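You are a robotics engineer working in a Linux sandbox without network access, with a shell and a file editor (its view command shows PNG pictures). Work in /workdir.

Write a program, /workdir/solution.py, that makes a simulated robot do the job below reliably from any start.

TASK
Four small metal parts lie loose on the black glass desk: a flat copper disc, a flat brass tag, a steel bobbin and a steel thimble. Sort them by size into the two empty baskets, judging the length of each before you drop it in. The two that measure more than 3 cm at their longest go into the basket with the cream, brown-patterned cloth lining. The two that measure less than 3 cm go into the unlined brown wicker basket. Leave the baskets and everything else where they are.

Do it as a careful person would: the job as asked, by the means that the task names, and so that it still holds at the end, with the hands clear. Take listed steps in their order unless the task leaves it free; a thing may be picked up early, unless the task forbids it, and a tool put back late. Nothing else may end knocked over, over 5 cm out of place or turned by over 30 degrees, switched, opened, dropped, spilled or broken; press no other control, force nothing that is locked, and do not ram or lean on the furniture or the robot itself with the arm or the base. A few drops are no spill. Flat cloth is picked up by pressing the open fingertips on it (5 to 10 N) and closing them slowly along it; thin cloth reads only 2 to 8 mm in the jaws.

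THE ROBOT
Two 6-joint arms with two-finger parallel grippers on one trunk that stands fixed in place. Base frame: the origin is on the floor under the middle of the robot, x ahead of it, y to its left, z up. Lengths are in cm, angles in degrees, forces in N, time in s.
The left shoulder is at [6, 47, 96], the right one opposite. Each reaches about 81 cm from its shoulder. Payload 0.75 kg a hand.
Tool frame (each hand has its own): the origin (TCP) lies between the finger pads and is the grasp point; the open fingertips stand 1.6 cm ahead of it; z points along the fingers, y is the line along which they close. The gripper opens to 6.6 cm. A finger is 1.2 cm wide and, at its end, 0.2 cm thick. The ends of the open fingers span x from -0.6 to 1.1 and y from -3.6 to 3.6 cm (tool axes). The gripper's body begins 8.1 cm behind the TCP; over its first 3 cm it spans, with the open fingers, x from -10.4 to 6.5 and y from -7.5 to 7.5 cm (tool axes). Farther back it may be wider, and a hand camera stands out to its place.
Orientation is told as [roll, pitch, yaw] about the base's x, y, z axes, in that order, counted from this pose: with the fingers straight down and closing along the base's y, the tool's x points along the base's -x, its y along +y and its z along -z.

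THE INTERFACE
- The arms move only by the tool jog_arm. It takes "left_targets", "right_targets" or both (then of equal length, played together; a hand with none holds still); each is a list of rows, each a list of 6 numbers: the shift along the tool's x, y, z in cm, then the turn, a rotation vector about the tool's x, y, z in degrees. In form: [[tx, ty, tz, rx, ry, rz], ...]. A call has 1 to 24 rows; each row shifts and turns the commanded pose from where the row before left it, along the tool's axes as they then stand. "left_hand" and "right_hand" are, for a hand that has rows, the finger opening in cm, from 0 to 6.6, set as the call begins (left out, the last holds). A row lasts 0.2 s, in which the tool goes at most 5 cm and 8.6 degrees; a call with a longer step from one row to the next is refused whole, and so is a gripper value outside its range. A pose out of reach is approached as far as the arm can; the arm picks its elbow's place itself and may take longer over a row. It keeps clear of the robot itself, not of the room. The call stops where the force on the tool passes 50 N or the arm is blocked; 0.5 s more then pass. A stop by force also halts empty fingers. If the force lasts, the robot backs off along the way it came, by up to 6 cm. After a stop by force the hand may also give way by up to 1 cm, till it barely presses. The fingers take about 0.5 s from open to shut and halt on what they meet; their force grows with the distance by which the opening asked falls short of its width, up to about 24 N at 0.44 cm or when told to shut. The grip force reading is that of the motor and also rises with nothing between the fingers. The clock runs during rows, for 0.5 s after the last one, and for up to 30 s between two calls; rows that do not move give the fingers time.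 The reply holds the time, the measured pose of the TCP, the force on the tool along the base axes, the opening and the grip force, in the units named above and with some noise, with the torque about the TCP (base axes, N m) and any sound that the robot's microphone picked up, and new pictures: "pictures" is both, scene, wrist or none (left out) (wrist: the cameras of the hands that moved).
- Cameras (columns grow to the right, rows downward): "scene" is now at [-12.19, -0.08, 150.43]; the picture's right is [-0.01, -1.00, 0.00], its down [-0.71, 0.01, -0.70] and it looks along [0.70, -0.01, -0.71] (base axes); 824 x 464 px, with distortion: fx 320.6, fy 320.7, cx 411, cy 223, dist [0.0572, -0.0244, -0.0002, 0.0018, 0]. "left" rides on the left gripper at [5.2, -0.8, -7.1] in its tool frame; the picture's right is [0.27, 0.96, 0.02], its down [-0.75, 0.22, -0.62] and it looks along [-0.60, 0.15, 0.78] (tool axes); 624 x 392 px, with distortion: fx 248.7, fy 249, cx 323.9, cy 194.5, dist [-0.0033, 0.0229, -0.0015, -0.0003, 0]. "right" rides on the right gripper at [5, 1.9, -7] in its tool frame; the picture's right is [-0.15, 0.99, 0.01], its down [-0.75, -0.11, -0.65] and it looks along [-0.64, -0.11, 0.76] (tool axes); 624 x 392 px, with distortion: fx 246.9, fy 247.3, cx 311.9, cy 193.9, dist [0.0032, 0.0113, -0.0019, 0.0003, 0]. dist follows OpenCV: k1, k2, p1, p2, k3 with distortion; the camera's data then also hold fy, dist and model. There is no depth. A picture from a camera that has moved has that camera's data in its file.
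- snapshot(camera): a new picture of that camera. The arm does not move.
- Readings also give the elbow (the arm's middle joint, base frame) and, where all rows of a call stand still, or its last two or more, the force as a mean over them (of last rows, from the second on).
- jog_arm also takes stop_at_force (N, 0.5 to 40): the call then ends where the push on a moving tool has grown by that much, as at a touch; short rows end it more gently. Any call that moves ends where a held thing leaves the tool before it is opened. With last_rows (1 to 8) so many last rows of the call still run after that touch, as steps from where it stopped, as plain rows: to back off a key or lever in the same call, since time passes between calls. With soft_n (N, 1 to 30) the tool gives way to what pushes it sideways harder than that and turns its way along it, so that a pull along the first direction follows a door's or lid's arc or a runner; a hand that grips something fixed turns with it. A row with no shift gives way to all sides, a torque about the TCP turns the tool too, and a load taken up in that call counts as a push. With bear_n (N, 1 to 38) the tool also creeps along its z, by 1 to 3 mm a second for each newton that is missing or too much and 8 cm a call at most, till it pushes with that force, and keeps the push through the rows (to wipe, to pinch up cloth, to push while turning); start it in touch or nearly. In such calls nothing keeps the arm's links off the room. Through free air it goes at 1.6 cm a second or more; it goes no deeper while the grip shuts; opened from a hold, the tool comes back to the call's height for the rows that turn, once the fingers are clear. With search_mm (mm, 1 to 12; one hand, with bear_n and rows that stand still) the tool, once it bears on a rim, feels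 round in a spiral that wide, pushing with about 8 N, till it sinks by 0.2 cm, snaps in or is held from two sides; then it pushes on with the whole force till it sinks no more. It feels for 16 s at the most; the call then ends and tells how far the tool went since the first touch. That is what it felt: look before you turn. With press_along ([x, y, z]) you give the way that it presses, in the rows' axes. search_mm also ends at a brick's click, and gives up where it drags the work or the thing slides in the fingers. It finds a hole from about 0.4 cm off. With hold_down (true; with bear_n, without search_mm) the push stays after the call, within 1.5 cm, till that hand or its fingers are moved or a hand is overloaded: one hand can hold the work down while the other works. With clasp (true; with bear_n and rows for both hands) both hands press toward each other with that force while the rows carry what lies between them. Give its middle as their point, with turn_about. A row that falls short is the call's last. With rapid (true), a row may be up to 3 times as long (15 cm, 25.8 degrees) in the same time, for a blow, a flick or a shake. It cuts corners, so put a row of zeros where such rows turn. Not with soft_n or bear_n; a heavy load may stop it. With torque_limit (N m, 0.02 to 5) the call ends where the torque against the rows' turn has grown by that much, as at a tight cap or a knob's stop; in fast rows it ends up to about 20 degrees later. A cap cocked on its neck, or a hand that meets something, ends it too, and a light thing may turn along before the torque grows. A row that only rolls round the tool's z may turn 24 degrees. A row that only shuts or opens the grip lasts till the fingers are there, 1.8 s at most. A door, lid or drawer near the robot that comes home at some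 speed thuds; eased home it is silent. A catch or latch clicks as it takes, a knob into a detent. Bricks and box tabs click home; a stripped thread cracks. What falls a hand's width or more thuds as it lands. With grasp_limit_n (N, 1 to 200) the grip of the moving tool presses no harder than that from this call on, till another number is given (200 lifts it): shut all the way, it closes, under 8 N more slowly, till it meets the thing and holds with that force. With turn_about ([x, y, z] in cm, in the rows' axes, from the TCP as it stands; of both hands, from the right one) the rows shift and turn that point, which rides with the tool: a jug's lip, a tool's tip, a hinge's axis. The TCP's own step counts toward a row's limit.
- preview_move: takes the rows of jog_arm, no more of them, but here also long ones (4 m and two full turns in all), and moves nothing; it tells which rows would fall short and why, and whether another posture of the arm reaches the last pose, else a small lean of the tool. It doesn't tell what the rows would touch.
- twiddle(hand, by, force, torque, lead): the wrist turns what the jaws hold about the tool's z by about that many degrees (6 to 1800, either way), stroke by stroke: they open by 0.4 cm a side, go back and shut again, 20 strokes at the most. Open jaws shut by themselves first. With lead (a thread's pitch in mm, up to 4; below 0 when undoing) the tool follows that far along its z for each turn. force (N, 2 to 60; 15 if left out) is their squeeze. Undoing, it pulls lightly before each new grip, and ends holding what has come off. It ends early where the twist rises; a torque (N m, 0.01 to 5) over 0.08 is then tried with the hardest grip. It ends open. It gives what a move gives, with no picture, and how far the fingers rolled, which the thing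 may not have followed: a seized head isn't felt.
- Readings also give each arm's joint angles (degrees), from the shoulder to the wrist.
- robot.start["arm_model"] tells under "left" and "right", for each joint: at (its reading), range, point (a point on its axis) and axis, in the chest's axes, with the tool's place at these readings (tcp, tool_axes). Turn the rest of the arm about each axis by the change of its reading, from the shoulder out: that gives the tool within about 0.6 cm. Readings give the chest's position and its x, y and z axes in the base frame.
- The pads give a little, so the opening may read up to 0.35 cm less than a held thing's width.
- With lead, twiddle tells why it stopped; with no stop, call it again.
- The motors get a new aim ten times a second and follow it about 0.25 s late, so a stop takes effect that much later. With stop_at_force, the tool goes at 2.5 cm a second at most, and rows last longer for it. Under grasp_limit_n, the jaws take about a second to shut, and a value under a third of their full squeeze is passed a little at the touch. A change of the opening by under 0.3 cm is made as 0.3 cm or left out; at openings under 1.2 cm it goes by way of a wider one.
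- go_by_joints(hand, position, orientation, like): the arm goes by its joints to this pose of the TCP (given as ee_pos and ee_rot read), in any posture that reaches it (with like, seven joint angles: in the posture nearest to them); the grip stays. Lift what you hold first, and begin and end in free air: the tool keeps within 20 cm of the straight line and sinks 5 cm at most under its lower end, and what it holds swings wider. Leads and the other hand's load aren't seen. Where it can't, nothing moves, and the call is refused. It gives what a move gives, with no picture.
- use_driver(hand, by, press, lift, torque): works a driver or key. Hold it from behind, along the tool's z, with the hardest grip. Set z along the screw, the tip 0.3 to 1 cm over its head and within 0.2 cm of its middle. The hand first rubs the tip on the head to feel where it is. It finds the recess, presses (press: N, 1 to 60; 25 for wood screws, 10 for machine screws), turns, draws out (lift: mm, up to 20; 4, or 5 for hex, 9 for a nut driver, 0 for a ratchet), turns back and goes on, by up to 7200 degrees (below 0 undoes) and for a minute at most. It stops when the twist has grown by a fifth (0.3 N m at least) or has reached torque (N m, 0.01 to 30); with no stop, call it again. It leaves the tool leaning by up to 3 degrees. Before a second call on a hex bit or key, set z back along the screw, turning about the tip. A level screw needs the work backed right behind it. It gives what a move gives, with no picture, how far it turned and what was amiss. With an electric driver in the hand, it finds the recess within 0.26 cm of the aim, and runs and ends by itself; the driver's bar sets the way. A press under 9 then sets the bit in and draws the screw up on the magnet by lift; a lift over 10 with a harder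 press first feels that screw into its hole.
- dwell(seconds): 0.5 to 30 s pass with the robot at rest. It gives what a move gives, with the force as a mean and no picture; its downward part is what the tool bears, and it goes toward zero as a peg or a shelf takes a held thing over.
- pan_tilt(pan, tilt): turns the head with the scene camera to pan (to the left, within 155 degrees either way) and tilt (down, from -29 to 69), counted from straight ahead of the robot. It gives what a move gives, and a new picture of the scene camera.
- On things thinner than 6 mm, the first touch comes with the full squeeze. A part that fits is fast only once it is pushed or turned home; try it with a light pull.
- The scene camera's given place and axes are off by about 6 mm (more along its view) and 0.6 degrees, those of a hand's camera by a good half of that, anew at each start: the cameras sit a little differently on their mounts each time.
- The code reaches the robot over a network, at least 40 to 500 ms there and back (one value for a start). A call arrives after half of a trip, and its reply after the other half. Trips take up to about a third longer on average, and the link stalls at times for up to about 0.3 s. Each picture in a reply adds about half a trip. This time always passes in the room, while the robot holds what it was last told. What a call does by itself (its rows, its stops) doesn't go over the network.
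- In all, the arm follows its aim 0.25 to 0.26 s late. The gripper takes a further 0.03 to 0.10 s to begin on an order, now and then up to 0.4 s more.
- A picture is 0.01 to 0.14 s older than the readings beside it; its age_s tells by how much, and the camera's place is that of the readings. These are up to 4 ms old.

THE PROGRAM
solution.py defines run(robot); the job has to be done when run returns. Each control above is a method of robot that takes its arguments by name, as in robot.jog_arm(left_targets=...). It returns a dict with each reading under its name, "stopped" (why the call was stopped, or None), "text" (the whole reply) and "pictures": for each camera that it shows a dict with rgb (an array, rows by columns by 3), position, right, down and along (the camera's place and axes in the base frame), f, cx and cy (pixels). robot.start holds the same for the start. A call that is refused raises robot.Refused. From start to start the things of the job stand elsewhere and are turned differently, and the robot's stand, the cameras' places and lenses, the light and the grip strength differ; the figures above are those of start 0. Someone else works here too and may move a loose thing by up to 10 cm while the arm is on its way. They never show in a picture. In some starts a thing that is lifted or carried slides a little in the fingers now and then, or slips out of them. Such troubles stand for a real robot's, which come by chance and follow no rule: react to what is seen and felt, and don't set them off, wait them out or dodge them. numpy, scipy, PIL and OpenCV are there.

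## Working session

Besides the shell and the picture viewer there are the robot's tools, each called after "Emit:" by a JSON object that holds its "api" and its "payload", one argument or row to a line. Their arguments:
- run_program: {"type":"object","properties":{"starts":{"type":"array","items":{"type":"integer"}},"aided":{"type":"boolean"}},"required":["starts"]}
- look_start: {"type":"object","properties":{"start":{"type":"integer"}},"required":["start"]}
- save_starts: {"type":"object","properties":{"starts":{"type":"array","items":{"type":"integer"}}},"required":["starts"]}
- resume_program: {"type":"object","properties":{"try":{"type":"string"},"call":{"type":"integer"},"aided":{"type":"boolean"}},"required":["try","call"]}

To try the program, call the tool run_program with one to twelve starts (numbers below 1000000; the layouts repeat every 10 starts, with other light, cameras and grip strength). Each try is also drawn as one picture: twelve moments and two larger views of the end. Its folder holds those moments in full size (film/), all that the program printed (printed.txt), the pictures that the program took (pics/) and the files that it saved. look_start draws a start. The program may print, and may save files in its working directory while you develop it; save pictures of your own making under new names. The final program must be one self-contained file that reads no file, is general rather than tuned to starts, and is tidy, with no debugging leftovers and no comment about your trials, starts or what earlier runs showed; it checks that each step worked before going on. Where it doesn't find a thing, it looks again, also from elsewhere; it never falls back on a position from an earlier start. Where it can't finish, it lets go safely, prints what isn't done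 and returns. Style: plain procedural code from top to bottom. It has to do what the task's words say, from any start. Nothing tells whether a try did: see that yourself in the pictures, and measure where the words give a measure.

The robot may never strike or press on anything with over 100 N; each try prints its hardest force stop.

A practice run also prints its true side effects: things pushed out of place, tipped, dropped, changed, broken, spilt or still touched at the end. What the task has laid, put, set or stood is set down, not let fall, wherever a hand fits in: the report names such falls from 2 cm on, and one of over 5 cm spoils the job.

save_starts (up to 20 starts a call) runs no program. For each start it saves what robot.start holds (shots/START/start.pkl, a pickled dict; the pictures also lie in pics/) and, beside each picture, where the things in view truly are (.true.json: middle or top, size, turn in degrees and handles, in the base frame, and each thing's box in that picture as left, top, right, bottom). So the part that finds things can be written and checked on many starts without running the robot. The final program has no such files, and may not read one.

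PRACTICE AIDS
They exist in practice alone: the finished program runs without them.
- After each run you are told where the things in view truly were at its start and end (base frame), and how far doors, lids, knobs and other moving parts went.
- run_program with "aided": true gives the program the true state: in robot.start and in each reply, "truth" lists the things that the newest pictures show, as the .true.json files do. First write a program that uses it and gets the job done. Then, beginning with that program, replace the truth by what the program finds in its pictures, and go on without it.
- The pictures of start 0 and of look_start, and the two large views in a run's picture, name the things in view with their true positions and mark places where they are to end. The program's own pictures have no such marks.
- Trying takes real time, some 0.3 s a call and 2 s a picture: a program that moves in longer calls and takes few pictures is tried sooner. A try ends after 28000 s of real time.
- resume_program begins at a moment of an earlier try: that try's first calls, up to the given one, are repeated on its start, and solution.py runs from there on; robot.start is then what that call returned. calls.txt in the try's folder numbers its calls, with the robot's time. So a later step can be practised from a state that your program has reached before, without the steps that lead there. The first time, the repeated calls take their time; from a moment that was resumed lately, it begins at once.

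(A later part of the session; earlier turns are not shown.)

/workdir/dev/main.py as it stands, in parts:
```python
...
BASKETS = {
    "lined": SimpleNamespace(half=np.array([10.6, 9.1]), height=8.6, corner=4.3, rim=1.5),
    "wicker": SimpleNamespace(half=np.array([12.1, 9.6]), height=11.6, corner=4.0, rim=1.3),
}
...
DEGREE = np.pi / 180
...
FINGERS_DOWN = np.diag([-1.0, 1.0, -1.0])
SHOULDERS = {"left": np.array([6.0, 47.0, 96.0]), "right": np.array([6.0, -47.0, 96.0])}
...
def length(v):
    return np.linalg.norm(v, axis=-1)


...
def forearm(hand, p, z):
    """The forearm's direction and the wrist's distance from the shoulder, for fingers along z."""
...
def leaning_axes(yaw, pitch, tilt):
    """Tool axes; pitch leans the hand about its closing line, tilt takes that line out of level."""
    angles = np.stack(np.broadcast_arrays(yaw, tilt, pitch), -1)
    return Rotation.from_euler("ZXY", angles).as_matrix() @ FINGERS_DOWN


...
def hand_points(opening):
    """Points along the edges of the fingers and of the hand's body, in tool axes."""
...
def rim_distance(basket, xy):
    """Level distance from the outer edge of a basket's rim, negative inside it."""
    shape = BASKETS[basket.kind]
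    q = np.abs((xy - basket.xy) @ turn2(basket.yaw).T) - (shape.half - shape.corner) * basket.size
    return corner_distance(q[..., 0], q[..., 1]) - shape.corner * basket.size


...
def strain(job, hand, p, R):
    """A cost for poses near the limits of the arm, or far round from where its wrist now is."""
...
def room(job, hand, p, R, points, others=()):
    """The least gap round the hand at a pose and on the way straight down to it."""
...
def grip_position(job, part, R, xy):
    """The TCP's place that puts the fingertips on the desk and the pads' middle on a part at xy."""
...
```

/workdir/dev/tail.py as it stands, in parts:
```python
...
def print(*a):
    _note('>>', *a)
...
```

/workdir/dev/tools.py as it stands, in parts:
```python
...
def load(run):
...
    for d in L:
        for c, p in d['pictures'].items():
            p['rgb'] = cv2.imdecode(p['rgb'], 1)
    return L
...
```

```bash
cd /workdir; grep -v -e ' sight ' -e '   cal ' runs/009_start8/notes.txt | head -150; cat runs/009_start8/printed.txt
```

```text
  3 head l [ 0.  -0.8] q0.93 w [-0.6 -0.2] q0.93
  9 inspect left [55.5 16.5] brass fob [-0.57 -0.3 ] 6.01 2.69 3 True l [-0.8 -0.8] q0.93 w [-1.5  0. ] q0.93
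  9   grasp left [-98.   6.   0.] gap 1.39 price 6.29 t 0.27
  9   grasp right [ 60. -50.   0.] gap 1.21 price inf t 0.28
  9   release left tipz 2.49 lean 14.04 roll -12.69 gap 1.61 t 0.83
  9   release right None t 0.85
  9 >> A part measures 6.0 cm, so it belongs in the lined basket.
  9   grasp left [-98.   6.   0.] gap 1.39 price 6.29 t 0.27
 24   touch [0.02 0.04 0.2 ] [-0.3  0.  -0.1] [-16.2, 10.6, 7.5]
 25 PICKED 2.51 27.20
 25   release left tipz 2.43 lean 13.34 roll -11.50 gap 1.61 t 0.88
 28    STOP put_in_basket stopped in row 7 (left hand): the held thing left the tool; the commanded pose i
 28 >> Carrying was broken off: stopped in row 7 (left hand): the held thing left the tool; the commanded pose is now the measured one.
 31    TRUE MOVE locate_baskets brass fob [55.6, 16.6, 78.3] [57.9, 23.1, 78.3] [6.0, 2.6, 0.4] -67.00
 31 head l [-1.  -0.4] q0.93 w [-1.6  0.4] q0.93
 37 inspect left [57.52 24.41] brass fob [-0.59 -0.19] 6.05 2.67 0 True l [-0.8 -0.6] q0.93 w [-1.5  0.2] q0.93
 37   grasp left [114.  -1.   0.] gap -0.98 price inf t 0.10
 37   grasp right [ 63. -50.   0.] gap 1.21 price inf t 0.15
 37   release left tipz 2.43 lean 14.12 roll -11.35 gap 1.62 t 0.79
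 37   release right None t 0.84
 37 >> A part measures 6.0 cm, so it belongs in the lined basket.
 37   grasp left [114.  -1.   0.] gap -0.98 price inf t 0.10
 37 >> Looking again: no hand can get at the part.
 42 head l [-0.8 -0.6] q0.93 w [-1.8  0.2] q0.81
 47 inspect left [43.25  1.75] steel bobbin [-0.68 -0.19] 2.25 2.19 0 True l [-0.7 -0.3] q0.93 w [-1.7  0.4] q0.81
 47   grasp left [86.  9. -1.] gap 6.60 price 0.28 t 0.09
 47   grasp right [-110.   14.    0.] gap 5.53 price 0.53 t 0.14
 47   release left tipz 11.81 lean 50.72 roll -159.92 gap 1.65 t 0.82
 47   release right tipz 7.10 lean 29.30 roll -5.92 gap 1.61 t 0.80
 56 inspect right [42.82  1.61] steel bobbin [-0.73  0.21] 2.17 2.17 0 True l [-0.8  0. ] q0.93 w [-1.7  0.7] q0.81
 56 >> A part measures 2.2 cm, so it belongs in the wicker basket.
 56   grasp right [-109.   15.    1.] gap 5.61 price 0.39 t 0.12
 68   touch [-0.01 -0.06  0.45] [ 0.1 -0.9 -0.4] [-12.8, -17.0, 8.6]
 69 PICKED 1.96 26.60
 69   release right tipz 7.36 lean 30.94 roll -1.24 gap 1.66 t 0.77
 79 PUT {'lined': 0, 'wicker': 1}
 84    TRUE MOVE locate_baskets steel bobbin [62.9, -6.7, 88.6] [67.5, -3.2, 79.1] [2.1, 2.1, 1.2] 127.00
 84 head l [-0.7  0.2] q0.93 w [-1.2  0.9] q0.92
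 89 inspect left [66.5 13. ] thimble [-0.42  0.24] 1.94 1.90 2 True l [-0.6 -0.2] q0.93 w [-1.2  0.6] q0.92
 89   grasp left [ 21. -46. -11.] gap 1.64 price 8.31 t 0.32
 89   grasp right [-121.   50.   20.] gap -1.08 price inf t 0.33
 89   release left tipz 12.05 lean 49.18 roll -158.50 gap 1.62 t 0.77
 89   release right tipz 7.83 lean 32.02 roll -3.58 gap 1.61 t 0.76
 89 >> A part measures 1.9 cm, so it belongs in the wicker basket.
 89   grasp left [ 21. -46. -11.] gap 1.64 price 8.31 t 0.33
102   touch [0.1  0.08 0.24] [-0.6 -0.3  0.2] [-21.4, 16.1, 9.5]
103 PICKED 1.69 27.50
113   touch [0.08 0.16 0.15] [-0.3  0.2 -0. ] [-8.5, 11.1, 8.8]
117 RELAYED [array([46.5,  1.5])]
122    TRUE MOVE locate_baskets thimble [47.1, 1.2, 92.0] [46.8, 1.3, 79.2] [2.0, 2.0, 2.1] 70.00
122 head l [-0.8 -0.1] q0.93 w [-1.3  0.6] q0.93
127 inspect left [46.5  1.5] thimble [-0.53  0.22] 2.06 1.88 0 True l [-0.7 -0. ] q0.93 w [-1.3  0.6] q0.93
127   grasp left [114.  13.  -0.] gap 4.26 price 0.35 t 0.12
127   grasp right [-145.   19.    0.] gap 3.41 price 0.67 t 0.13
127   release left tipz 12.05 lean 49.05 roll -157.79 gap 1.63 t 0.83
127   release right tipz 7.70 lean 31.78 roll -3.82 gap 1.59 t 0.81
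136 inspect right [46.27  1.52] thimble [-0.4   0.58] 2.01 1.98 0 True l [-0.7  0.3] q0.93 w [-1.3  0.9] q0.93
136 >> A part measures 2.0 cm, so it belongs in the wicker basket.
136   grasp right [-145.   19.    0.] gap 3.37 price 0.54 t 0.15
148   touch [-0.11 -0.08  0.13] [-0.3 -0.8  0. ] [-10.2, -14.4, 5.1]
149 PICKED 1.76 27.30
149   release right tipz 7.79 lean 32.80 roll -8.30 gap 1.62 t 0.91
159 PUT {'lined': 0, 'wicker': 2}
164    TRUE MOVE locate_baskets thimble [63.6, -7.5, 89.8] [62.5, -8.3, 79.5] [2.0, 2.0, 2.1] -101.00
164 head l [-0.7  0.2] q0.93 w [-1.3  0.9] q0.93
169 inspect left [60.75 10.  ] copper disc [-0.49  0.3 ] 3.62 3.58 0 True l [-0.5  0.1] q0.93 w [-1.   0.6] q0.93
169   grasp left [-16. -25.   0.] gap 2.22 price 4.12 t 0.12
169   grasp right [-125.   50.    0.] gap -0.89 price inf t 0.16
169   release left tipz 2.50 lean 14.57 roll -11.22 gap 1.63 t 0.86
169   release right None t 0.91
169 >> A part measures 3.6 cm, so it belongs in the lined basket.
169   grasp left [-16. -25.   0.] gap 2.22 price 4.12 t 0.13
174 >> Looking again: the part no longer shows where it was.
177 head l [-0.7  0.2] q0.94 w [-1.   0.6] q0.92
183 inspect left [57.   23.75] brass fob [-0.49  0.36] 5.87 2.51 0 True l [-0.7  0.2] q0.94 w [-1.   0.5] q0.92
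183   grasp left [113.  -5.   0.] gap -0.97 price inf t 0.13
183   grasp right [ 64. -50.   0.] gap 1.21 price inf t 0.17
183   release left tipz 2.39 lean 12.65 roll -10.59 gap 1.60 t 0.89
183   release right None t 0.92
183 >> A part measures 5.9 cm, so it belongs in the lined basket.
183   grasp left [113.  -5.   0.] gap -0.97 price inf t 0.13
183 >> Looking again: no hand can get at the part.
188 head l [-0.6  0.1] q0.93 w [-1.   0.5] q0.93
194 inspect left [61.   9.5] copper disc [-0.48  0.22] 3.56 3.56 0 True l [-0.6  0. ] q0.93 w [-0.9  0.5] q0.93
194   grasp left [171.  24.   0.] gap 2.41 price 2.57 t 0.16
194   grasp right [-139.   50.    0.] gap -0.53 price inf t 0.16
194   release left tipz 2.47 lean 14.02 roll -11.17 gap 1.61 t 0.89
194   release right None t 0.94
194 >> A part measures 3.6 cm, so it belongs in the lined basket.
194   grasp left [171.  24.   0.] gap 2.41 price 2.57 t 0.18
208   touch [0.04 0.   0.13] [-0.1 -0.1 -0.4] [-22.2, 16.7, 5.9]
209 PICKED 3.41 27.10
209   release left tipz 2.70 lean 15.16 roll -11.39 gap 1.60 t 0.85
212    STOP put_in_basket stopped in row 23 (left hand): the held thing left the tool; the commanded pose 
212 >> Carrying was broken off: stopped in row 23 (left hand): the held thing left the tool; the commanded pose is now the measured one.
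215    TRUE MOVE locate_baskets copper disc [61.8, 9.4, 78.3] [65.1, 25.9, 78.6] [3.6, 3.6, 0.3] 40.00
215 head l [-0.6  0. ] q0.94 w [-0.8  0.5] q0.92
221 inspect left [63.12 26.65] brass fob [-0.4   0.21] 6.04 2.66 0 True l [-0.7  0. ] q0.94 w [-0.9  0.5] q0.92
221   grasp left [116.   5.   0.] gap -1.01 price inf t 0.10
221   grasp right [ 63. -50.   0.] gap 1.21 price inf t 0.16
221   release left tipz 2.56 lean 14.16 roll -13.88 gap 1.63 t 0.87
221   release right None t 0.91
221 >> A part measures 6.0 cm, so it belongs in the lined basket.
221   grasp left [116.   5.   0.] gap -1.01 price inf t 0.10
221 >> Looking again: no hand can get at the part.
226 head l [-0.6  0.1] q0.93 w [-0.9  0.5] q0.92
232 inspect left [57.  23.5] brass fob [-0.44  0.24] 5.93 2.51 0 True l [-0.6  0.1] q0.93 w [-0.9  0.5] q0.92
232   grasp left [-65.  -7.   0.] gap -0.96 price inf t 0.11
232   grasp right [ 63. -50.   0.] gap 1.21 price inf t 0.16
232   release left tipz 2.46 lean 13.68 roll -12.62 gap 1.62 t 0.84
232   release right None t 0.89
232 >> A part measures 5.9 cm, so it belongs in the lined basket.
232   grasp left [-65.  -7.   0.] gap -0.96 price inf t 0.11
232 >> Looking again: no hand can get at the part.
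237 head l [-0.7  0. ] q0.93 w [-0.9  0.5] q0.92
239 inspect left [57.  23.5] None
240 inspect left [34.  24.5] None
241 inspect left [36.75 29.  ] None
244 inspect right [ 54.25 -32.5 ] None
246 inspect left [67.5  9. ] None
247 inspect left [64.5 16.5] None
248 inspect left [75. 12.] None
249 inspect left [60.  6.] None
251 inspect left [57.  13.5] None
255 inspect right [57.  -1.5] None
257 inspect left [51.   7.5] None
258 inspect left [49.5 16.5] None
259 inspect left [48.  0.] None
262 inspect right [ 57.  -10.5] None
269   false shape [63.22 41.47] 1.81 1.69 copper disc [-1.88 15.57]
271   false shape [65.22 41.72] 1.81 1.69 copper disc [ 0.12 15.82]
271 inspect left [60.  31.5] None
272 inspect left [43.5 10.5] None
273 inspect left [49.5 27. ] None
276 inspect right [48. -9.] None
279 inspect left [42.  19.5] None
280 inspect left [40.5  3. ] None
282 inspect right [ 63. -18.] None
283 inspect right [ 54. -18.] None
284 inspect right [40.5 -6. ] None
285 inspect right [ 70.5 -22.5] None
286 inspect right [ 45.  -16.5] None
287 inspect right [ 60.  -25.5] None
288 inspect right [ 78. -27.] None
293 inspect right [ 48. -24.] thimble [-17.69 -20.79] 1.95 1.83 0 False l [-0.7  0.1] q0.93 w [-0.9  0.5] q0.92
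293   grasp left [101.  50. -20.] gap -0.72 price inf t 0.25
293   grasp right [-96.   6.   0.] gap 7.81 price 0.24 t 0.09
293   release left tipz 12.20 lean 49.86 roll 159.72 gap 1.61 t 0.91
293   release right tipz 7.86 lean 32.43 roll -7.73 gap 1.60 t 0.85
293 >> A part measures 1.9 cm, so it belongs in the wicker basket.
Carrying was broken off: stopped in row 7 (left hand): the held thing left the tool; 
Looking again: no hand can get at the part.
Looking again: the part no longer shows where it was.
Looking again: no hand can get at the part.
Carrying was broken off: stopped in row 23 (left hand): the held thing left the tool;
Looking again: no hand can get at the part.
Looking again: no hand can get at the part.
Looking again: the part no longer shows where it was.
Looking again: the fingers did not close on the part.
Looking again: the fingers did not close on the part.
Looking again: the fingers did not close on the part.
Not done: only 0 of 2 parts are known to be in the lined basket.
447 calls 232 pics
```

```bash
cd /workdir/dev; cat tail.py; cat show.py; cat tools.py; python show.py 3 009_start3:178s,183,188,194,212,216,235,239,346,349,356,310
```

```text
# ======== development logging
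import pickle as _pickle, time as _time, traceback as _tb, sys as _sys
_LOG, _NOTES, _T = [], [], {}
_PARTS = ('thimble', 'steel bobbin', 'copper disc', 'brass fob')
np.set_printoptions(precision=2, suppress=True, linewidth=200)
def _note(*a): _NOTES.append('%3d ' % (len(_LOG) - 1) + ' '.join(('%.2f' % x if isinstance(x, (float, np.floating)) else str(x)) for x in a))
def _keep(name, kw, r):
    d = dict(r); d['call'] = name; d['kw'] = kw
    d['tag'] = '/'.join(f.name for f in _tb.extract_stack() if f.name in _STEPS)
    d['pictures'] = {c: dict(p, rgb=cv2.imencode('.png', np.asarray(p['rgb'], np.uint8), [cv2.IMWRITE_PNG_COMPRESSION, 1])[1]) for c, p in (r.get('pictures') or {}).items()} if not _REPLAY else {}
    _LOG.append(d)
    if r.get('pictures'):
        for t in r.get('truth', []):
            o = _T.get(t['name'])
            if o and 'centre' in t and t['name'] != 'paper stack' and (t['centre'][2] < 86) and length(np.array(o['centre']) - t['centre']) > 0.3: _note('   TRUE MOVE', d['tag'], t['name'], o['centre'], t['centre'], t['size'], t.get('yaw'))
            _T[t['name']] = t
    if r.get('stopped'): _note('   STOP', d['tag'], r['stopped'][:80])
    return r
_REPLAY = False
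_STEPS = 'park rise touch_down locate_baskets measure inspect pick_up let_go put_in_basket put_on_desk set_opening'.split()
class _Proxy:
    def __init__(s, robot): s.r = robot; s.Refused = robot.Refused; s.start = _keep('start', {}, robot.start)
    def __getattr__(s, n): return lambda **kw: _keep(n, kw, getattr(s.r, n)(**kw))
def _near(xy):
    c = [(length(xy - _T[n]['centre'][:2]), n) for n in _PARTS if n in _T]
    return (min(c)[1], xy - _T[min(c)[1]]['centre'][:2]) if c else ('?', xy)
def _wrap(name, after):
    f = globals()[name]
    def g(*a, **k):
        t = _time.process_time(); out = f(*a, **k); after(out, _time.process_time() - t, *a, **k); return out
    globals()[name] = g
def _berr(B): return ' '.join('%s %s q%.2f' % (k[0], (b.xy - (_T[k + ' basket']['centre'][:2] if _T else 0)).round(1), b.quality) for k, b in B.items())
_wrap('locate_baskets', lambda o, t, job: _note('head', _berr(job.baskets)))
_wrap('inspect', lambda o, t, job, h, xy: _note('inspect', h, xy, *(('None',) if not o else (*_near(o.xy), o.length, o.width, len(o.others), bool(o.from_head), _berr(job.baskets)))))
_wrap('measure', lambda o, t, job, h, s: o or _note('  false shape', s.xy, s.length, s.width, *_near(s.xy)))
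_wrap('sight', lambda o, t, job, part, *a: _note('  sight', *((part.shapes[-1].xy - part.xy, part.shapes[-1].length, part.shapes[-1].width) if o else ('MISS',)), 'h', true_pose(job, part.hand)[0][2] - job.desk))
_wrap('calibrate', lambda o, t, job: _note('    cal', *_near(job.parts[-1].xy), 'desk', job.desk - (_T['wicker basket']['foot_top_z'][0] if _T else 0), (job.errors[job.parts[-1].hand] / DEGREE).round(1)))
_wrap('plan_grasp', lambda o, t, job, h, part: _note('  grasp', h, (o.angles / DEGREE).round(), 'gap', o.gap, 'price', o.price, 't', t))
_wrap('plan_release', lambda o, t, job, h, b, pts: _note('  release', h, *(('None',) if not o else ('tipz', (o[0] + o[1] @ fingertips(0).mean(0))[2] - job.desk, 'lean', np.arccos(-o[1][2, 2]) / DEGREE, 'roll', wrist_roll(h, *o) / DEGREE, 'gap', room(job, h, *o, pts))), 't', t))
_wrap('touch_down', lambda o, t, job, h, p, R: _note('  touch', true_pose(job, h)[0] - p, Rotation.from_matrix(R.T @ true_pose(job, h)[1]).as_rotvec(degrees=True).round(1), job.reply[h + '_force']))
_wrap('pick_up', lambda o, t, job, part, g: _note('PICKED', opening_of(job, g.hand), job.reply[g.hand + '_finger_force']))
_wrap('put_in_basket', lambda o, t, job, *a: _note('PUT', job.put))
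_wrap('put_on_desk', lambda o, t, job, *a: _note('RELAYED', job.leads))
_run, _print = run, print
def print(*a):
    _note('>>', *a)
    if 'measures' not in a[0]: _print(a[0][:900 if 'File' in a[0] else 85])
def run(robot):
    try: _run(_Proxy(robot))
    except Exception: print(_tb.format_exc()[-900:])
    finally:
        if not _REPLAY:
            _pickle.dump(_LOG, open('log.pkl', 'wb')); open('notes.txt', 'w').write('\n'.join(_NOTES) + '\n')
            _print(len(_LOG), 'calls', sum(len(d['pictures']) for d in _LOG), 'pics')
import sys
from tools import *
ims=[]; C={}
for a in sys.argv[2:]:
    run,idx=a.split(':')
    L=C.setdefault(run,None) or load(run+'/'); C[run]=L
    for i in idx.split(','):
        cam='scene' if i.endswith('s') else 'left' if i.endswith('l') else 'right' if i.endswith('r') else None
        d=L[int(i.rstrip('slr'))]
        cam=cam or [c for c in d['pictures'] if c!='scene'][0]
        im=d['pictures'][cam]['rgb'].copy()
        if cam=='scene': im=cv2.resize(im[90:316,200:560],(624,392),interpolation=cv2.INTER_CUBIC)
        cv2.putText(im,run[4:]+':'+i,(5,18),0,.6,(0,255,255),2); ims.append(im)
sheet(ims,int(sys.argv[1]),'a.png')
import pickle, cv2, numpy as np, glob, json
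from scipy.spatial.transform import Rotation as Rot
def load(run):
    L = pickle.load(open(f'/workdir/runs/{run}/log.pkl', 'rb'))
    for d in L:
        for c, p in d['pictures'].items():
            p['rgb'] = cv2.imdecode(p['rgb'], 1)
    return L
def K(p): return np.array([[p['f'], 0, p['cx']], [0, p['fy'], p['cy']], [0, 0, 1.]])
def proj(p, X):
    A = np.array([p['right'], p['down'], p['along']]); c = (np.atleast_2d(X) - p['position']) @ A.T
    return cv2.projectPoints(c.astype(float), np.zeros(3), np.zeros(3), K(p), np.array(p['dist'], float))[0][:, 0]
def sheet(ims, cols, name):
    h = max(i.shape[0] for i in ims); w = max(i.shape[1] for i in ims)
    out = np.zeros((h * ((len(ims) + cols - 1) // cols), w * cols, 3), np.uint8)
    for k, i in enumerate(ims):
        if i.ndim == 2: i = np.dstack([i] * 3)
        out[k // cols * h:k // cols * h + i.shape[0], k % cols * w:k % cols * w + i.shape[1]] = i
    cv2.imwrite('/workdir/dev/' + name, out[..., ::-1])
def rect(p, c, z, half, S):
    g = np.arange(-half, half, 1 / S) + .5 / S
    X = np.stack(np.broadcast_arrays(c[0] - g[:, None], c[1] - g[None], z), -1)
    u = proj(p, X.reshape(-1, 3)).reshape(len(g), len(g), 2).astype(np.float32)
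    return cv2.remap(p['rgb'], u, None, cv2.INTER_CUBIC)
def with_truth(L):
    T = {}
    for d in L:
        if d['pictures']: T.update({t['name']: t for t in d.get('truth', [])})
        d['T'] = dict(T)
    return LTraceback (most recent call last):
  File "/workdir/dev/show.py", line 10, in <module>
    cam=cam or [c for c in d['pictures'] if c!='scene'][0]
               ~~~~~~~~~~~~~~~~~~~~~~~~~~~~~~~~~~~~~~~~^^^
IndexError: list index out of range
```

```bash
cd /workdir/dev; python show.py 3 009_start3:178s,183,188,190,212,235,346,349,310 009_start8:31s,37,221
```

```text
(no output)
```

View /workdir/dev/a.png

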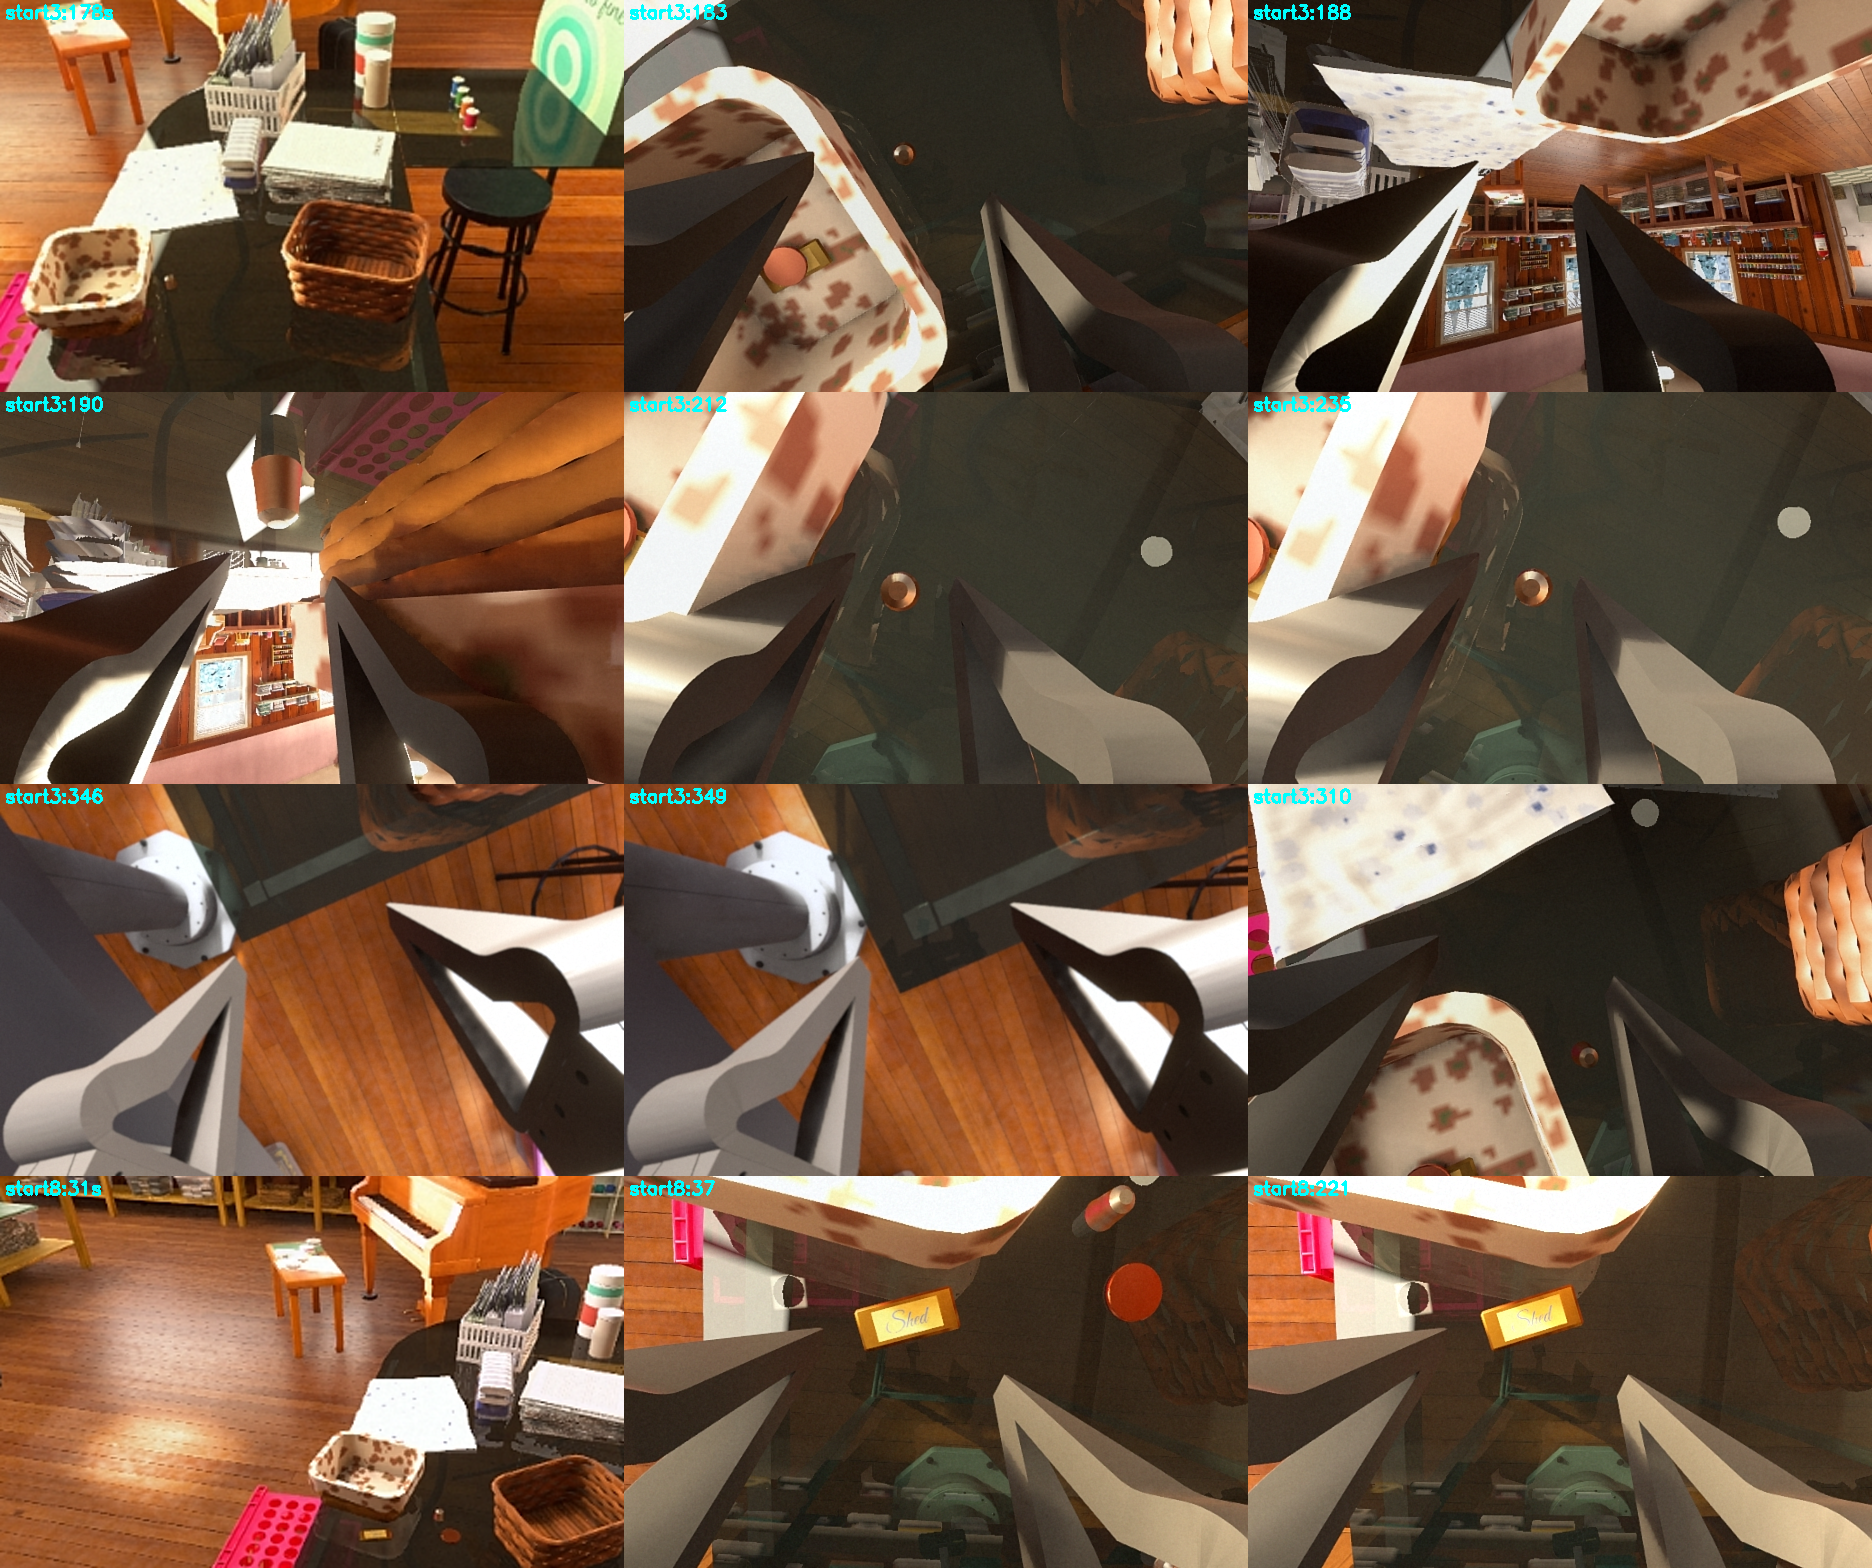

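```bash
cd /workdir/dev; cat replay.py; cat > geo.py <<'E'
from main import *
import main, json, glob
np.set_printoptions(precision=2, suppress=True, linewidth=200)
for s in range(40):
    f=glob.glob(f'/workdir/shots/{s}/pics/*scene*.true.json')
    if not f: continue
    T=json.load(open(f[0])); T=T if isinstance(T,list) else T['things']
    T={t['name']:t for t in T}
    B=[SimpleNamespace(kind=k,xy=np.array(T[k+' basket']['centre'][:2]),yaw=T[k+' basket']['yaw']*DEGREE,size=T[k+' basket']['size'][0]/2/BASKETS[k].half[0]) for k in BASKETS]
    print(s, ' '.join('%s %s %s'%(b.kind[0],b.xy.round(0),T[b.kind+' basket']['yaw']) for b in B), end=' | ')
    for n in ('thimble', 'steel bobbin', 'copper disc', 'brass fob'):
        if n in T:
            xy=np.array(T[n]['centre'][:2]); print(n[-4:], xy.round(0), 'rim %.1f'%min(rim_distance(b,xy) for b in B), 'sh %.0f'%min(length(xy-h[:2]) for h in SHOULDERS.values()), 'h%.1f'%T[n]['size'][2], end='; ')
    print()
E
python geo.py | awk '{print $1%10, $0}' | sort -s -n -k1,1 | cut -d' ' -f2-
```

```text
import sys,copy
from tools import *
def replay(run):
    L=load(run); G={'__name__':'x'}; exec(open(f'/workdir/runs/{run}/solution.py').read(),G); G['_REPLAY']=True; G['_print']=lambda *a:0
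    S=[None]; J=[]
    class R:
        Refused=type('Refused',(Exception,),{}); start=L[0]
        def __getattr__(s,n):
            def f(**kw):
                j=J[0]; S.append(copy.deepcopy({k:getattr(j,k,None) for k in ('desk','errors','mounts','head_baskets','baskets')}))
                assert L[len(S)-1]['call']==n; return L[len(S)-1]
            return f
    p=G['park']; G['park']=lambda job,h:(J.append(job),p(job,h))
    G['run'](R()); print(run,len(S),len(L)); pickle.dump(S,open(f'/workdir/runs/{run}/states.pkl','wb'))
for r in sys.argv[1:]: replay(r)
0 l [60. 28.] -103.0 w [ 66. -12.] 179.0 | mble [54. -1.] rim 5.5 sh 66 h2.3; bbin [39.  6.] rim 18.4 sh 53 h1.2; disc [46.  8.] rim 12.3 sh 56 h0.3;  fob [36. 28.] rim 14.4 sh 35 h0.4; 
10 l [60. 28.] -103.0 w [ 66. -12.] 179.0 | mble [54. -1.] rim 5.5 sh 66 h2.3; bbin [39.  6.] rim 18.4 sh 53 h1.2; disc [46.  8.] rim 12.3 sh 56 h0.3;  fob [36. 28.] rim 14.4 sh 35 h0.4; 
1 l [77. 29.] -178.0 w [ 62. -15.] -19.0 | mble [62.  4.] rim 9.8 sh 70 h2.2; bbin [49.  5.] rim 12.6 sh 60 h1.2; disc [50. 22.] rim 16.4 sh 51 h0.3;  fob [43. 17.] rim 24.5 sh 47 h0.4; 
11 l [77. 29.] -178.0 w [ 62. -15.] -19.0 | mble [62.  4.] rim 9.8 sh 70 h2.2; bbin [49.  5.] rim 12.6 sh 60 h1.2; disc [50. 22.] rim 16.4 sh 51 h0.3;  fob [43. 17.] rim 24.5 sh 47 h0.4; 
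2 l [66. 24.] -45.0 w [ 64. -10.] 10.0 | mble [64.  6.] rim 5.5 sh 70 h2.1; bbin [41. -7.] rim 12.4 sh 53 h1.2; disc [47. 25.] rim 6.8 sh 46 h0.3;  fob [44. -0.] rim 10.9 sh 61 h0.4; 
12 l [66. 24.] -45.0 w [ 64. -10.] 10.0 | mble [64.  6.] rim 5.5 sh 70 h2.1; bbin [41. -7.] rim 12.4 sh 53 h1.2; disc [47. 25.] rim 6.8 sh 46 h0.3;  fob [44. -0.] rim 10.9 sh 61 h0.4; 
3 l [64. 30.] 2.0 w [ 63. -16.] -21.0 | mble [66. 19.] rim 2.7 sh 67 h2.3; bbin [41. 18.] rim 13.7 sh 45 h1.2; disc [47. 33.] rim 5.9 sh 44 h0.3;  fob [45.  9.] rim 16.6 sh 54 h0.4; 
13 l [64. 30.] 2.0 w [ 63. -16.] -21.0 | mble [66. 19.] rim 2.7 sh 67 h2.3; bbin [41. 18.] rim 13.7 sh 45 h1.2; disc [47. 33.] rim 5.9 sh 44 h0.3;  fob [45.  9.] rim 16.6 sh 54 h0.4; 
4 l [71. 21.] 179.0 w [ 62. -18.] 90.0 | mble [63.  6.] rim 6.1 sh 71 h2.2; bbin [38.  1.] rim 18.8 sh 57 h1.2; disc [52.  1.] rim 9.8 sh 65 h0.3;  fob [50. 17.] rim 10.2 sh 53 h0.4; 
14 l [71. 21.] 179.0 w [ 62. -18.] 90.0 | mble [63.  6.] rim 6.1 sh 71 h2.2; bbin [38.  1.] rim 18.8 sh 57 h1.2; disc [52.  1.] rim 9.8 sh 65 h0.3;  fob [50. 17.] rim 10.2 sh 53 h0.4; 
5 l [73. 31.] -168.0 w [ 74. -15.] -44.0 | mble [62.  4.] rim 12.0 sh 71 h2.3; bbin [42.  2.] rim 25.8 sh 58 h1.2; disc [62.  9.] rim 13.5 sh 68 h0.3;  fob [52. 27.] rim 10.8 sh 50 h0.4; 
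15 l [73. 31.] -168.0 w [ 74. -15.] -44.0 | mble [62.  4.] rim 12.0 sh 71 h2.3; bbin [42.  2.] rim 25.8 sh 58 h1.2; disc [62.  9.] rim 13.5 sh 68 h0.3;  fob [52. 27.] rim 10.8 sh 50 h0.4; 
6 l [66. 68.] -178.0 w [64. 20.] -97.0 | mble [51. 41.] rim 13.0 sh 46 h2.1; bbin [31. 49.] rim 27.8 sh 25 h1.2; disc [41. 73.] rim 13.5 sh 44 h0.3;  fob [52. 52.] rim 9.9 sh 46 h0.4; 
16 l [66. 68.] -178.0 w [64. 20.] -97.0 | mble [51. 41.] rim 13.0 sh 46 h2.1; bbin [31. 49.] rim 27.8 sh 25 h1.2; disc [41. 73.] rim 13.5 sh 44 h0.3;  fob [52. 52.] rim 9.9 sh 46 h0.4; 
7 l [61. 32.] 137.0 w [ 59. -15.] -62.0 | mble [56. 14.] rim 7.6 sh 60 h2.0; bbin [ 39. -12.] rim 9.7 sh 48 h1.2; disc [40. 13.] rim 18.9 sh 48 h0.3;  fob [43.  4.] rim 14.5 sh 57 h0.4; 
17 l [61. 32.] 137.0 w [ 59. -15.] -62.0 | mble [56. 14.] rim 7.6 sh 60 h2.0; bbin [ 39. -12.] rim 9.7 sh 48 h1.2; disc [40. 13.] rim 18.9 sh 48 h0.3;  fob [43.  4.] rim 14.5 sh 57 h0.4; 
8 l [69. 28.] -96.0 w [ 67. -10.] 39.0 | mble [66. 12.] rim 6.0 sh 69 h2.1; bbin [44.  2.] rim 17.3 sh 59 h1.2; disc [62.  9.] rim 9.5 sh 67 h0.3;  fob [56. 17.] rim 6.5 sh 58 h0.4; 
18 l [69. 28.] -96.0 w [ 67. -10.] 39.0 | mble [66. 12.] rim 6.0 sh 69 h2.1; bbin [44.  2.] rim 17.3 sh 59 h1.2; disc [62.  9.] rim 9.5 sh 67 h0.3;  fob [56. 17.] rim 6.5 sh 58 h0.4; 
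9 l [62. 22.] -146.0 w [ 56. -19.] 26.0 | mble [53.  0.] rim 10.7 sh 66 h2.3; bbin [ 32. -14.] rim 13.0 sh 42 h1.2; disc [36.  4.] rim 20.6 sh 53 h0.3;  fob [42. 12.] rim 11.0 sh 51 h0.4; 
19 l [62. 22.] -146.0 w [ 56. -19.] 26.0 | mble [53.  0.] rim 10.7 sh 66 h2.3; bbin [ 32. -14.] rim 13.0 sh 42 h1.2; disc [36.  4.] rim 20.6 sh 53 h0.3;  fob [42. 12.] rim 11.0 sh 51 h0.4; 
```

```bash
cd /workdir/dev; cat > geo2.py <<'E'
from main import *
import main, json, glob
np.set_printoptions(precision=2, suppress=True, linewidth=200)
def mkjob(s):
    f=glob.glob(f'/workdir/shots/{s}/pics/*scene*.true.json')
    T=json.load(open(f[0])); T=T if isinstance(T,list) else T['things']
    T={t['name']:t for t in T}
    B={k:SimpleNamespace(kind=k,xy=np.array(T[k+' basket']['centre'][:2]),yaw=T[k+' basket']['yaw']*DEGREE,size=T[k+' basket']['size'][0]/2/BASKETS[k].half[0]) for k in BASKETS}
    job=SimpleNamespace(baskets=B,desk=T['wicker basket']['foot_top_z'][0],mounts={'left':np.array([5.2,-.8,-7.1]),'right':np.array([5,1.9,-7])},aims={h:(SHOULDERS[h]+[30,0,0],FINGERS_DOWN) for h in SHOULDERS},setbacks=[])
    return job,T
if __name__=='__main__':
  for s in (3,13):
    job,T=mkjob(s); print(T['thimble'], T['lined basket'])
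    part=SimpleNamespace(xy=np.array(T['thimble']['centre'][:2]),width=1.9,length=1.9,middle=1.1,others=[])
    for extra in (2,1.2):
      pts=hand_points(1.9+extra)
      for mt in (0,10,20,25,30,35,40,45):
        def cost(yaw,pitch,tilt):
            R=leaning_axes(yaw,pitch,tilt); p=grip_position(job,part,R,part.xy)
            return strain(job,'left',p,R)*.3-room(job,'left',p,R,pts)
        best=min((differential_evolution(lambda x:cost(*x),[(-np.pi,np.pi),(-55*DEGREE,55*DEGREE),(-mt*DEGREE,mt*DEGREE)],popsize=40,maxiter=80,seed=k,tol=0,polish=False,vectorized=True,updating='deferred') for k in range(2)),key=lambda r:r.fun)
        R=leaning_axes(*best.x); p=grip_position(job,part,R,part.xy)
        print(extra,mt,(best.x/DEGREE).round(),room(job,'left',p,R,pts).round(2),forearm('left',p,R[:,2])[1].round(1),R[:,2])
E
python geo2.py
```

```text
{'name': 'thimble', 'centre': [66.4, 18.6, 80.0], 'size': [2.0, 2.0, 2.3], 'yaw': 118.0, 'tilt': 0, 'foot_top_z': [78.8, 81.1], 'box': [296, 248, 302, 257]} {'name': 'lined basket', 'centre': [63.9, 30.4, 83.1], 'size': [21.3, 18.3, 8.6], 'yaw': 2.0, 'tilt': 0, 'foot_top_z': [78.8, 87.4], 'box': [212, 219, 290, 287]}
2 0 [ 27. -45.   0.] -0.44 59.0 [ 0.63  0.32 -0.71]
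2 10 [ 15. -43.  10.] 0.03 59.0 [ 0.62  0.3  -0.72]
2 20 [  9. -45.  20.] 0.17 59.0 [ 0.66  0.35 -0.67]
2 25 [  7. -47.  25.] 0.45 59.0 [ 0.69  0.38 -0.62]
2 30 [  6. -50.  30.] 0.51 58.7 [ 0.73  0.4  -0.55]
2 35 [ 94. -12. -35.] 1.37 59.0 [ 0.55  0.24 -0.8 ]
2 40 [ 87. -21. -40.] 1.63 58.9 [ 0.61  0.33 -0.72]
2 45 [ 87. -21. -40.] 1.63 58.9 [ 0.61  0.33 -0.72]
1.2 0 [ 21. -37.   0.] -0.36 59.0 [ 0.56  0.22 -0.8 ]
1.2 10 [ 15. -43.  10.] 0.03 59.0 [ 0.62  0.3  -0.72]
1.2 20 [  2. -39.  20.] 0.22 59.0 [ 0.62  0.29 -0.73]
1.2 25 [  0. -40.  25.] 0.44 59.0 [ 0.64  0.33 -0.69]
1.2 30 [  6. -48.  30.] 0.74 59.0 [ 0.71  0.4  -0.57]
1.2 35 [ 94. -11. -35.] 1.37 59.0 [ 0.55  0.24 -0.8 ]
1.2 40 [ 87. -21. -39.] 1.67 58.9 [ 0.61  0.33 -0.72]
1.2 45 [ 87. -21. -39.] 1.67 58.9 [ 0.61  0.33 -0.72]
{'name': 'thimble', 'centre': [66.4, 18.6, 80.0], 'size': [2.0, 2.0, 2.3], 'yaw': 118.0, 'tilt': 0, 'foot_top_z': [78.8, 81.1], 'box': [318, 266, 325, 275]} {'name': 'lined basket', 'centre': [63.9, 30.4, 83.1], 'size': [21.3, 18.3, 8.6], 'yaw': 2.0, 'tilt': 0, 'foot_top_z': [78.8, 87.4], 'box': [233, 236, 312, 306]}
2 0 [ 27. -45.   0.] -0.44 59.0 [ 0.63  0.32 -0.71]
2 10 [ 15. -43.  10.] 0.03 59.0 [ 0.62  0.3  -0.72]
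2 20 [  9. -45.  20.] 0.17 59.0 [ 0.66  0.35 -0.67]
2 25 [  7. -47.  25.] 0.45 59.0 [ 0.69  0.38 -0.62]
2 30 [  6. -50.  30.] 0.51 58.7 [ 0.73  0.4  -0.55]
2 35 [ 94. -12. -35.] 1.37 59.0 [ 0.55  0.24 -0.8 ]
2 40 [ 87. -21. -40.] 1.63 58.9 [ 0.61  0.33 -0.72]
2 45 [ 87. -21. -40.] 1.63 58.9 [ 0.61  0.33 -0.72]
1.2 0 [ 21. -37.   0.] -0.36 59.0 [ 0.56  0.22 -0.8 ]
1.2 10 [ 15. -43.  10.] 0.03 59.0 [ 0.62  0.3  -0.72]
1.2 20 [  2. -39.  20.] 0.22 59.0 [ 0.62  0.29 -0.73]
1.2 25 [  0. -40.  25.] 0.44 59.0 [ 0.64  0.33 -0.69]
1.2 30 [  6. -48.  30.] 0.74 59.0 [ 0.71  0.4  -0.57]
1.2 35 [ 94. -11. -35.] 1.37 59.0 [ 0.55  0.24 -0.8 ]
1.2 40 [ 87. -21. -39.] 1.67 58.9 [ 0.61  0.33 -0.72]
1.2 45 [ 87. -21. -39.] 1.67 58.9 [ 0.61  0.33 -0.72]
```

```bash
cd /workdir/dev; cat > geo3.py <<'E'
from geo2 import *
job,T=mkjob(3)
part=SimpleNamespace(xy=np.array(T['thimble']['centre'][:2]),width=1.9,length=1.9,middle=1.1,others=[])
for reach in (59,59.8):
  main.PLANNED_REACH=reach
  for op,off in ((6.6,1.65),(6.6,1.85),(5,.95)):
      pts=hand_points(op)
      for mt in (0,10,20):
        def pose(yaw,pitch,tilt,o):
            R=leaning_axes(yaw,pitch,tilt); return grip_position(job,part,R,part.xy)+R[...,1]*[1,1,0]*np.asarray(o)[...,None],R
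        def cost(*x):
            p,R=pose(*x)
            return strain(job,'left',p,R)*.3-room(job,'left',p,R,pts)
        best=min((differential_evolution(lambda x:cost(*x),[(-np.pi,np.pi),(-55*DEGREE,55*DEGREE),(-mt*DEGREE,mt*DEGREE),(-off,off)],popsize=40,maxiter=80,seed=k,tol=0,polish=False,vectorized=True,updating='deferred') for k in range(2)),key=lambda r:r.fun)
        p,R=pose(*best.x)
        print(reach,op,mt,(best.x[:3]/DEGREE).round(),best.x[3].round(2),room(job,'left',p,R,pts).round(2),forearm('left',p,R[:,2])[1].round(1),R[:,2])
E
python geo3.py
```

```text
59 6.6 0 [ -2. -33.   0.] 1.65 -0.52 56.0 [ 0.54 -0.02 -0.84]
59 6.6 10 [ 18. -55.  10.] -1.64 0.11 59.0 [ 0.75  0.35 -0.56]
59 6.6 20 [ 16. -55.  13.] -1.65 0.14 59.0 [ 0.75  0.35 -0.56]
59 6.6 0 [-173.   34.    0.] -1.85 -0.32 55.9 [ 0.56  0.07 -0.83]
59 6.6 10 [ 17. -55.  10.] -1.84 0.19 59.0 [ 0.75  0.34 -0.57]
59 6.6 20 [ 16. -54.  13.] -1.85 0.22 59.0 [ 0.75  0.34 -0.57]
59 5 0 [ 31. -52.   0.] 0.3 -0.43 59.0 [ 0.68  0.4  -0.62]
59 5 10 [ 11. -40.   8.] -0.95 0.1 59.0 [ 0.61  0.23 -0.76]
59 5 20 [  5. -43.  20.] -0.95 0.33 59.0 [ 0.66  0.3  -0.69]
59.8 6.6 0 [  2. -21.   0.] 1.65 -0.16 59.7 [ 0.36  0.01 -0.93]
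59.8 6.6 10 [ 18. -55.  10.] -1.65 0.11 59.0 [ 0.75  0.35 -0.56]
59.8 6.6 20 [ 16. -55.  13.] -1.65 0.15 59.0 [ 0.75  0.35 -0.56]
59.8 6.6 0 [-167.   21.    0.] -1.85 -0.06 59.7 [ 0.34  0.08 -0.94]
59.8 6.6 10 [ 17. -55.  10.] -1.85 0.2 59.0 [ 0.75  0.34 -0.57]
59.8 6.6 20 [  3. -44.  20.] -1.85 0.22 59.0 [ 0.68  0.28 -0.68]
59.8 5 0 [ 31. -50.   0.] -0.39 -0.39 59.8 [ 0.66  0.39 -0.65]
59.8 5 10 [ 11. -40.   8.] -0.95 0.1 59.0 [ 0.61  0.23 -0.76]
59.8 5 20 [  5. -43.  20.] -0.95 0.33 59.0 [ 0.66  0.3  -0.69]
```

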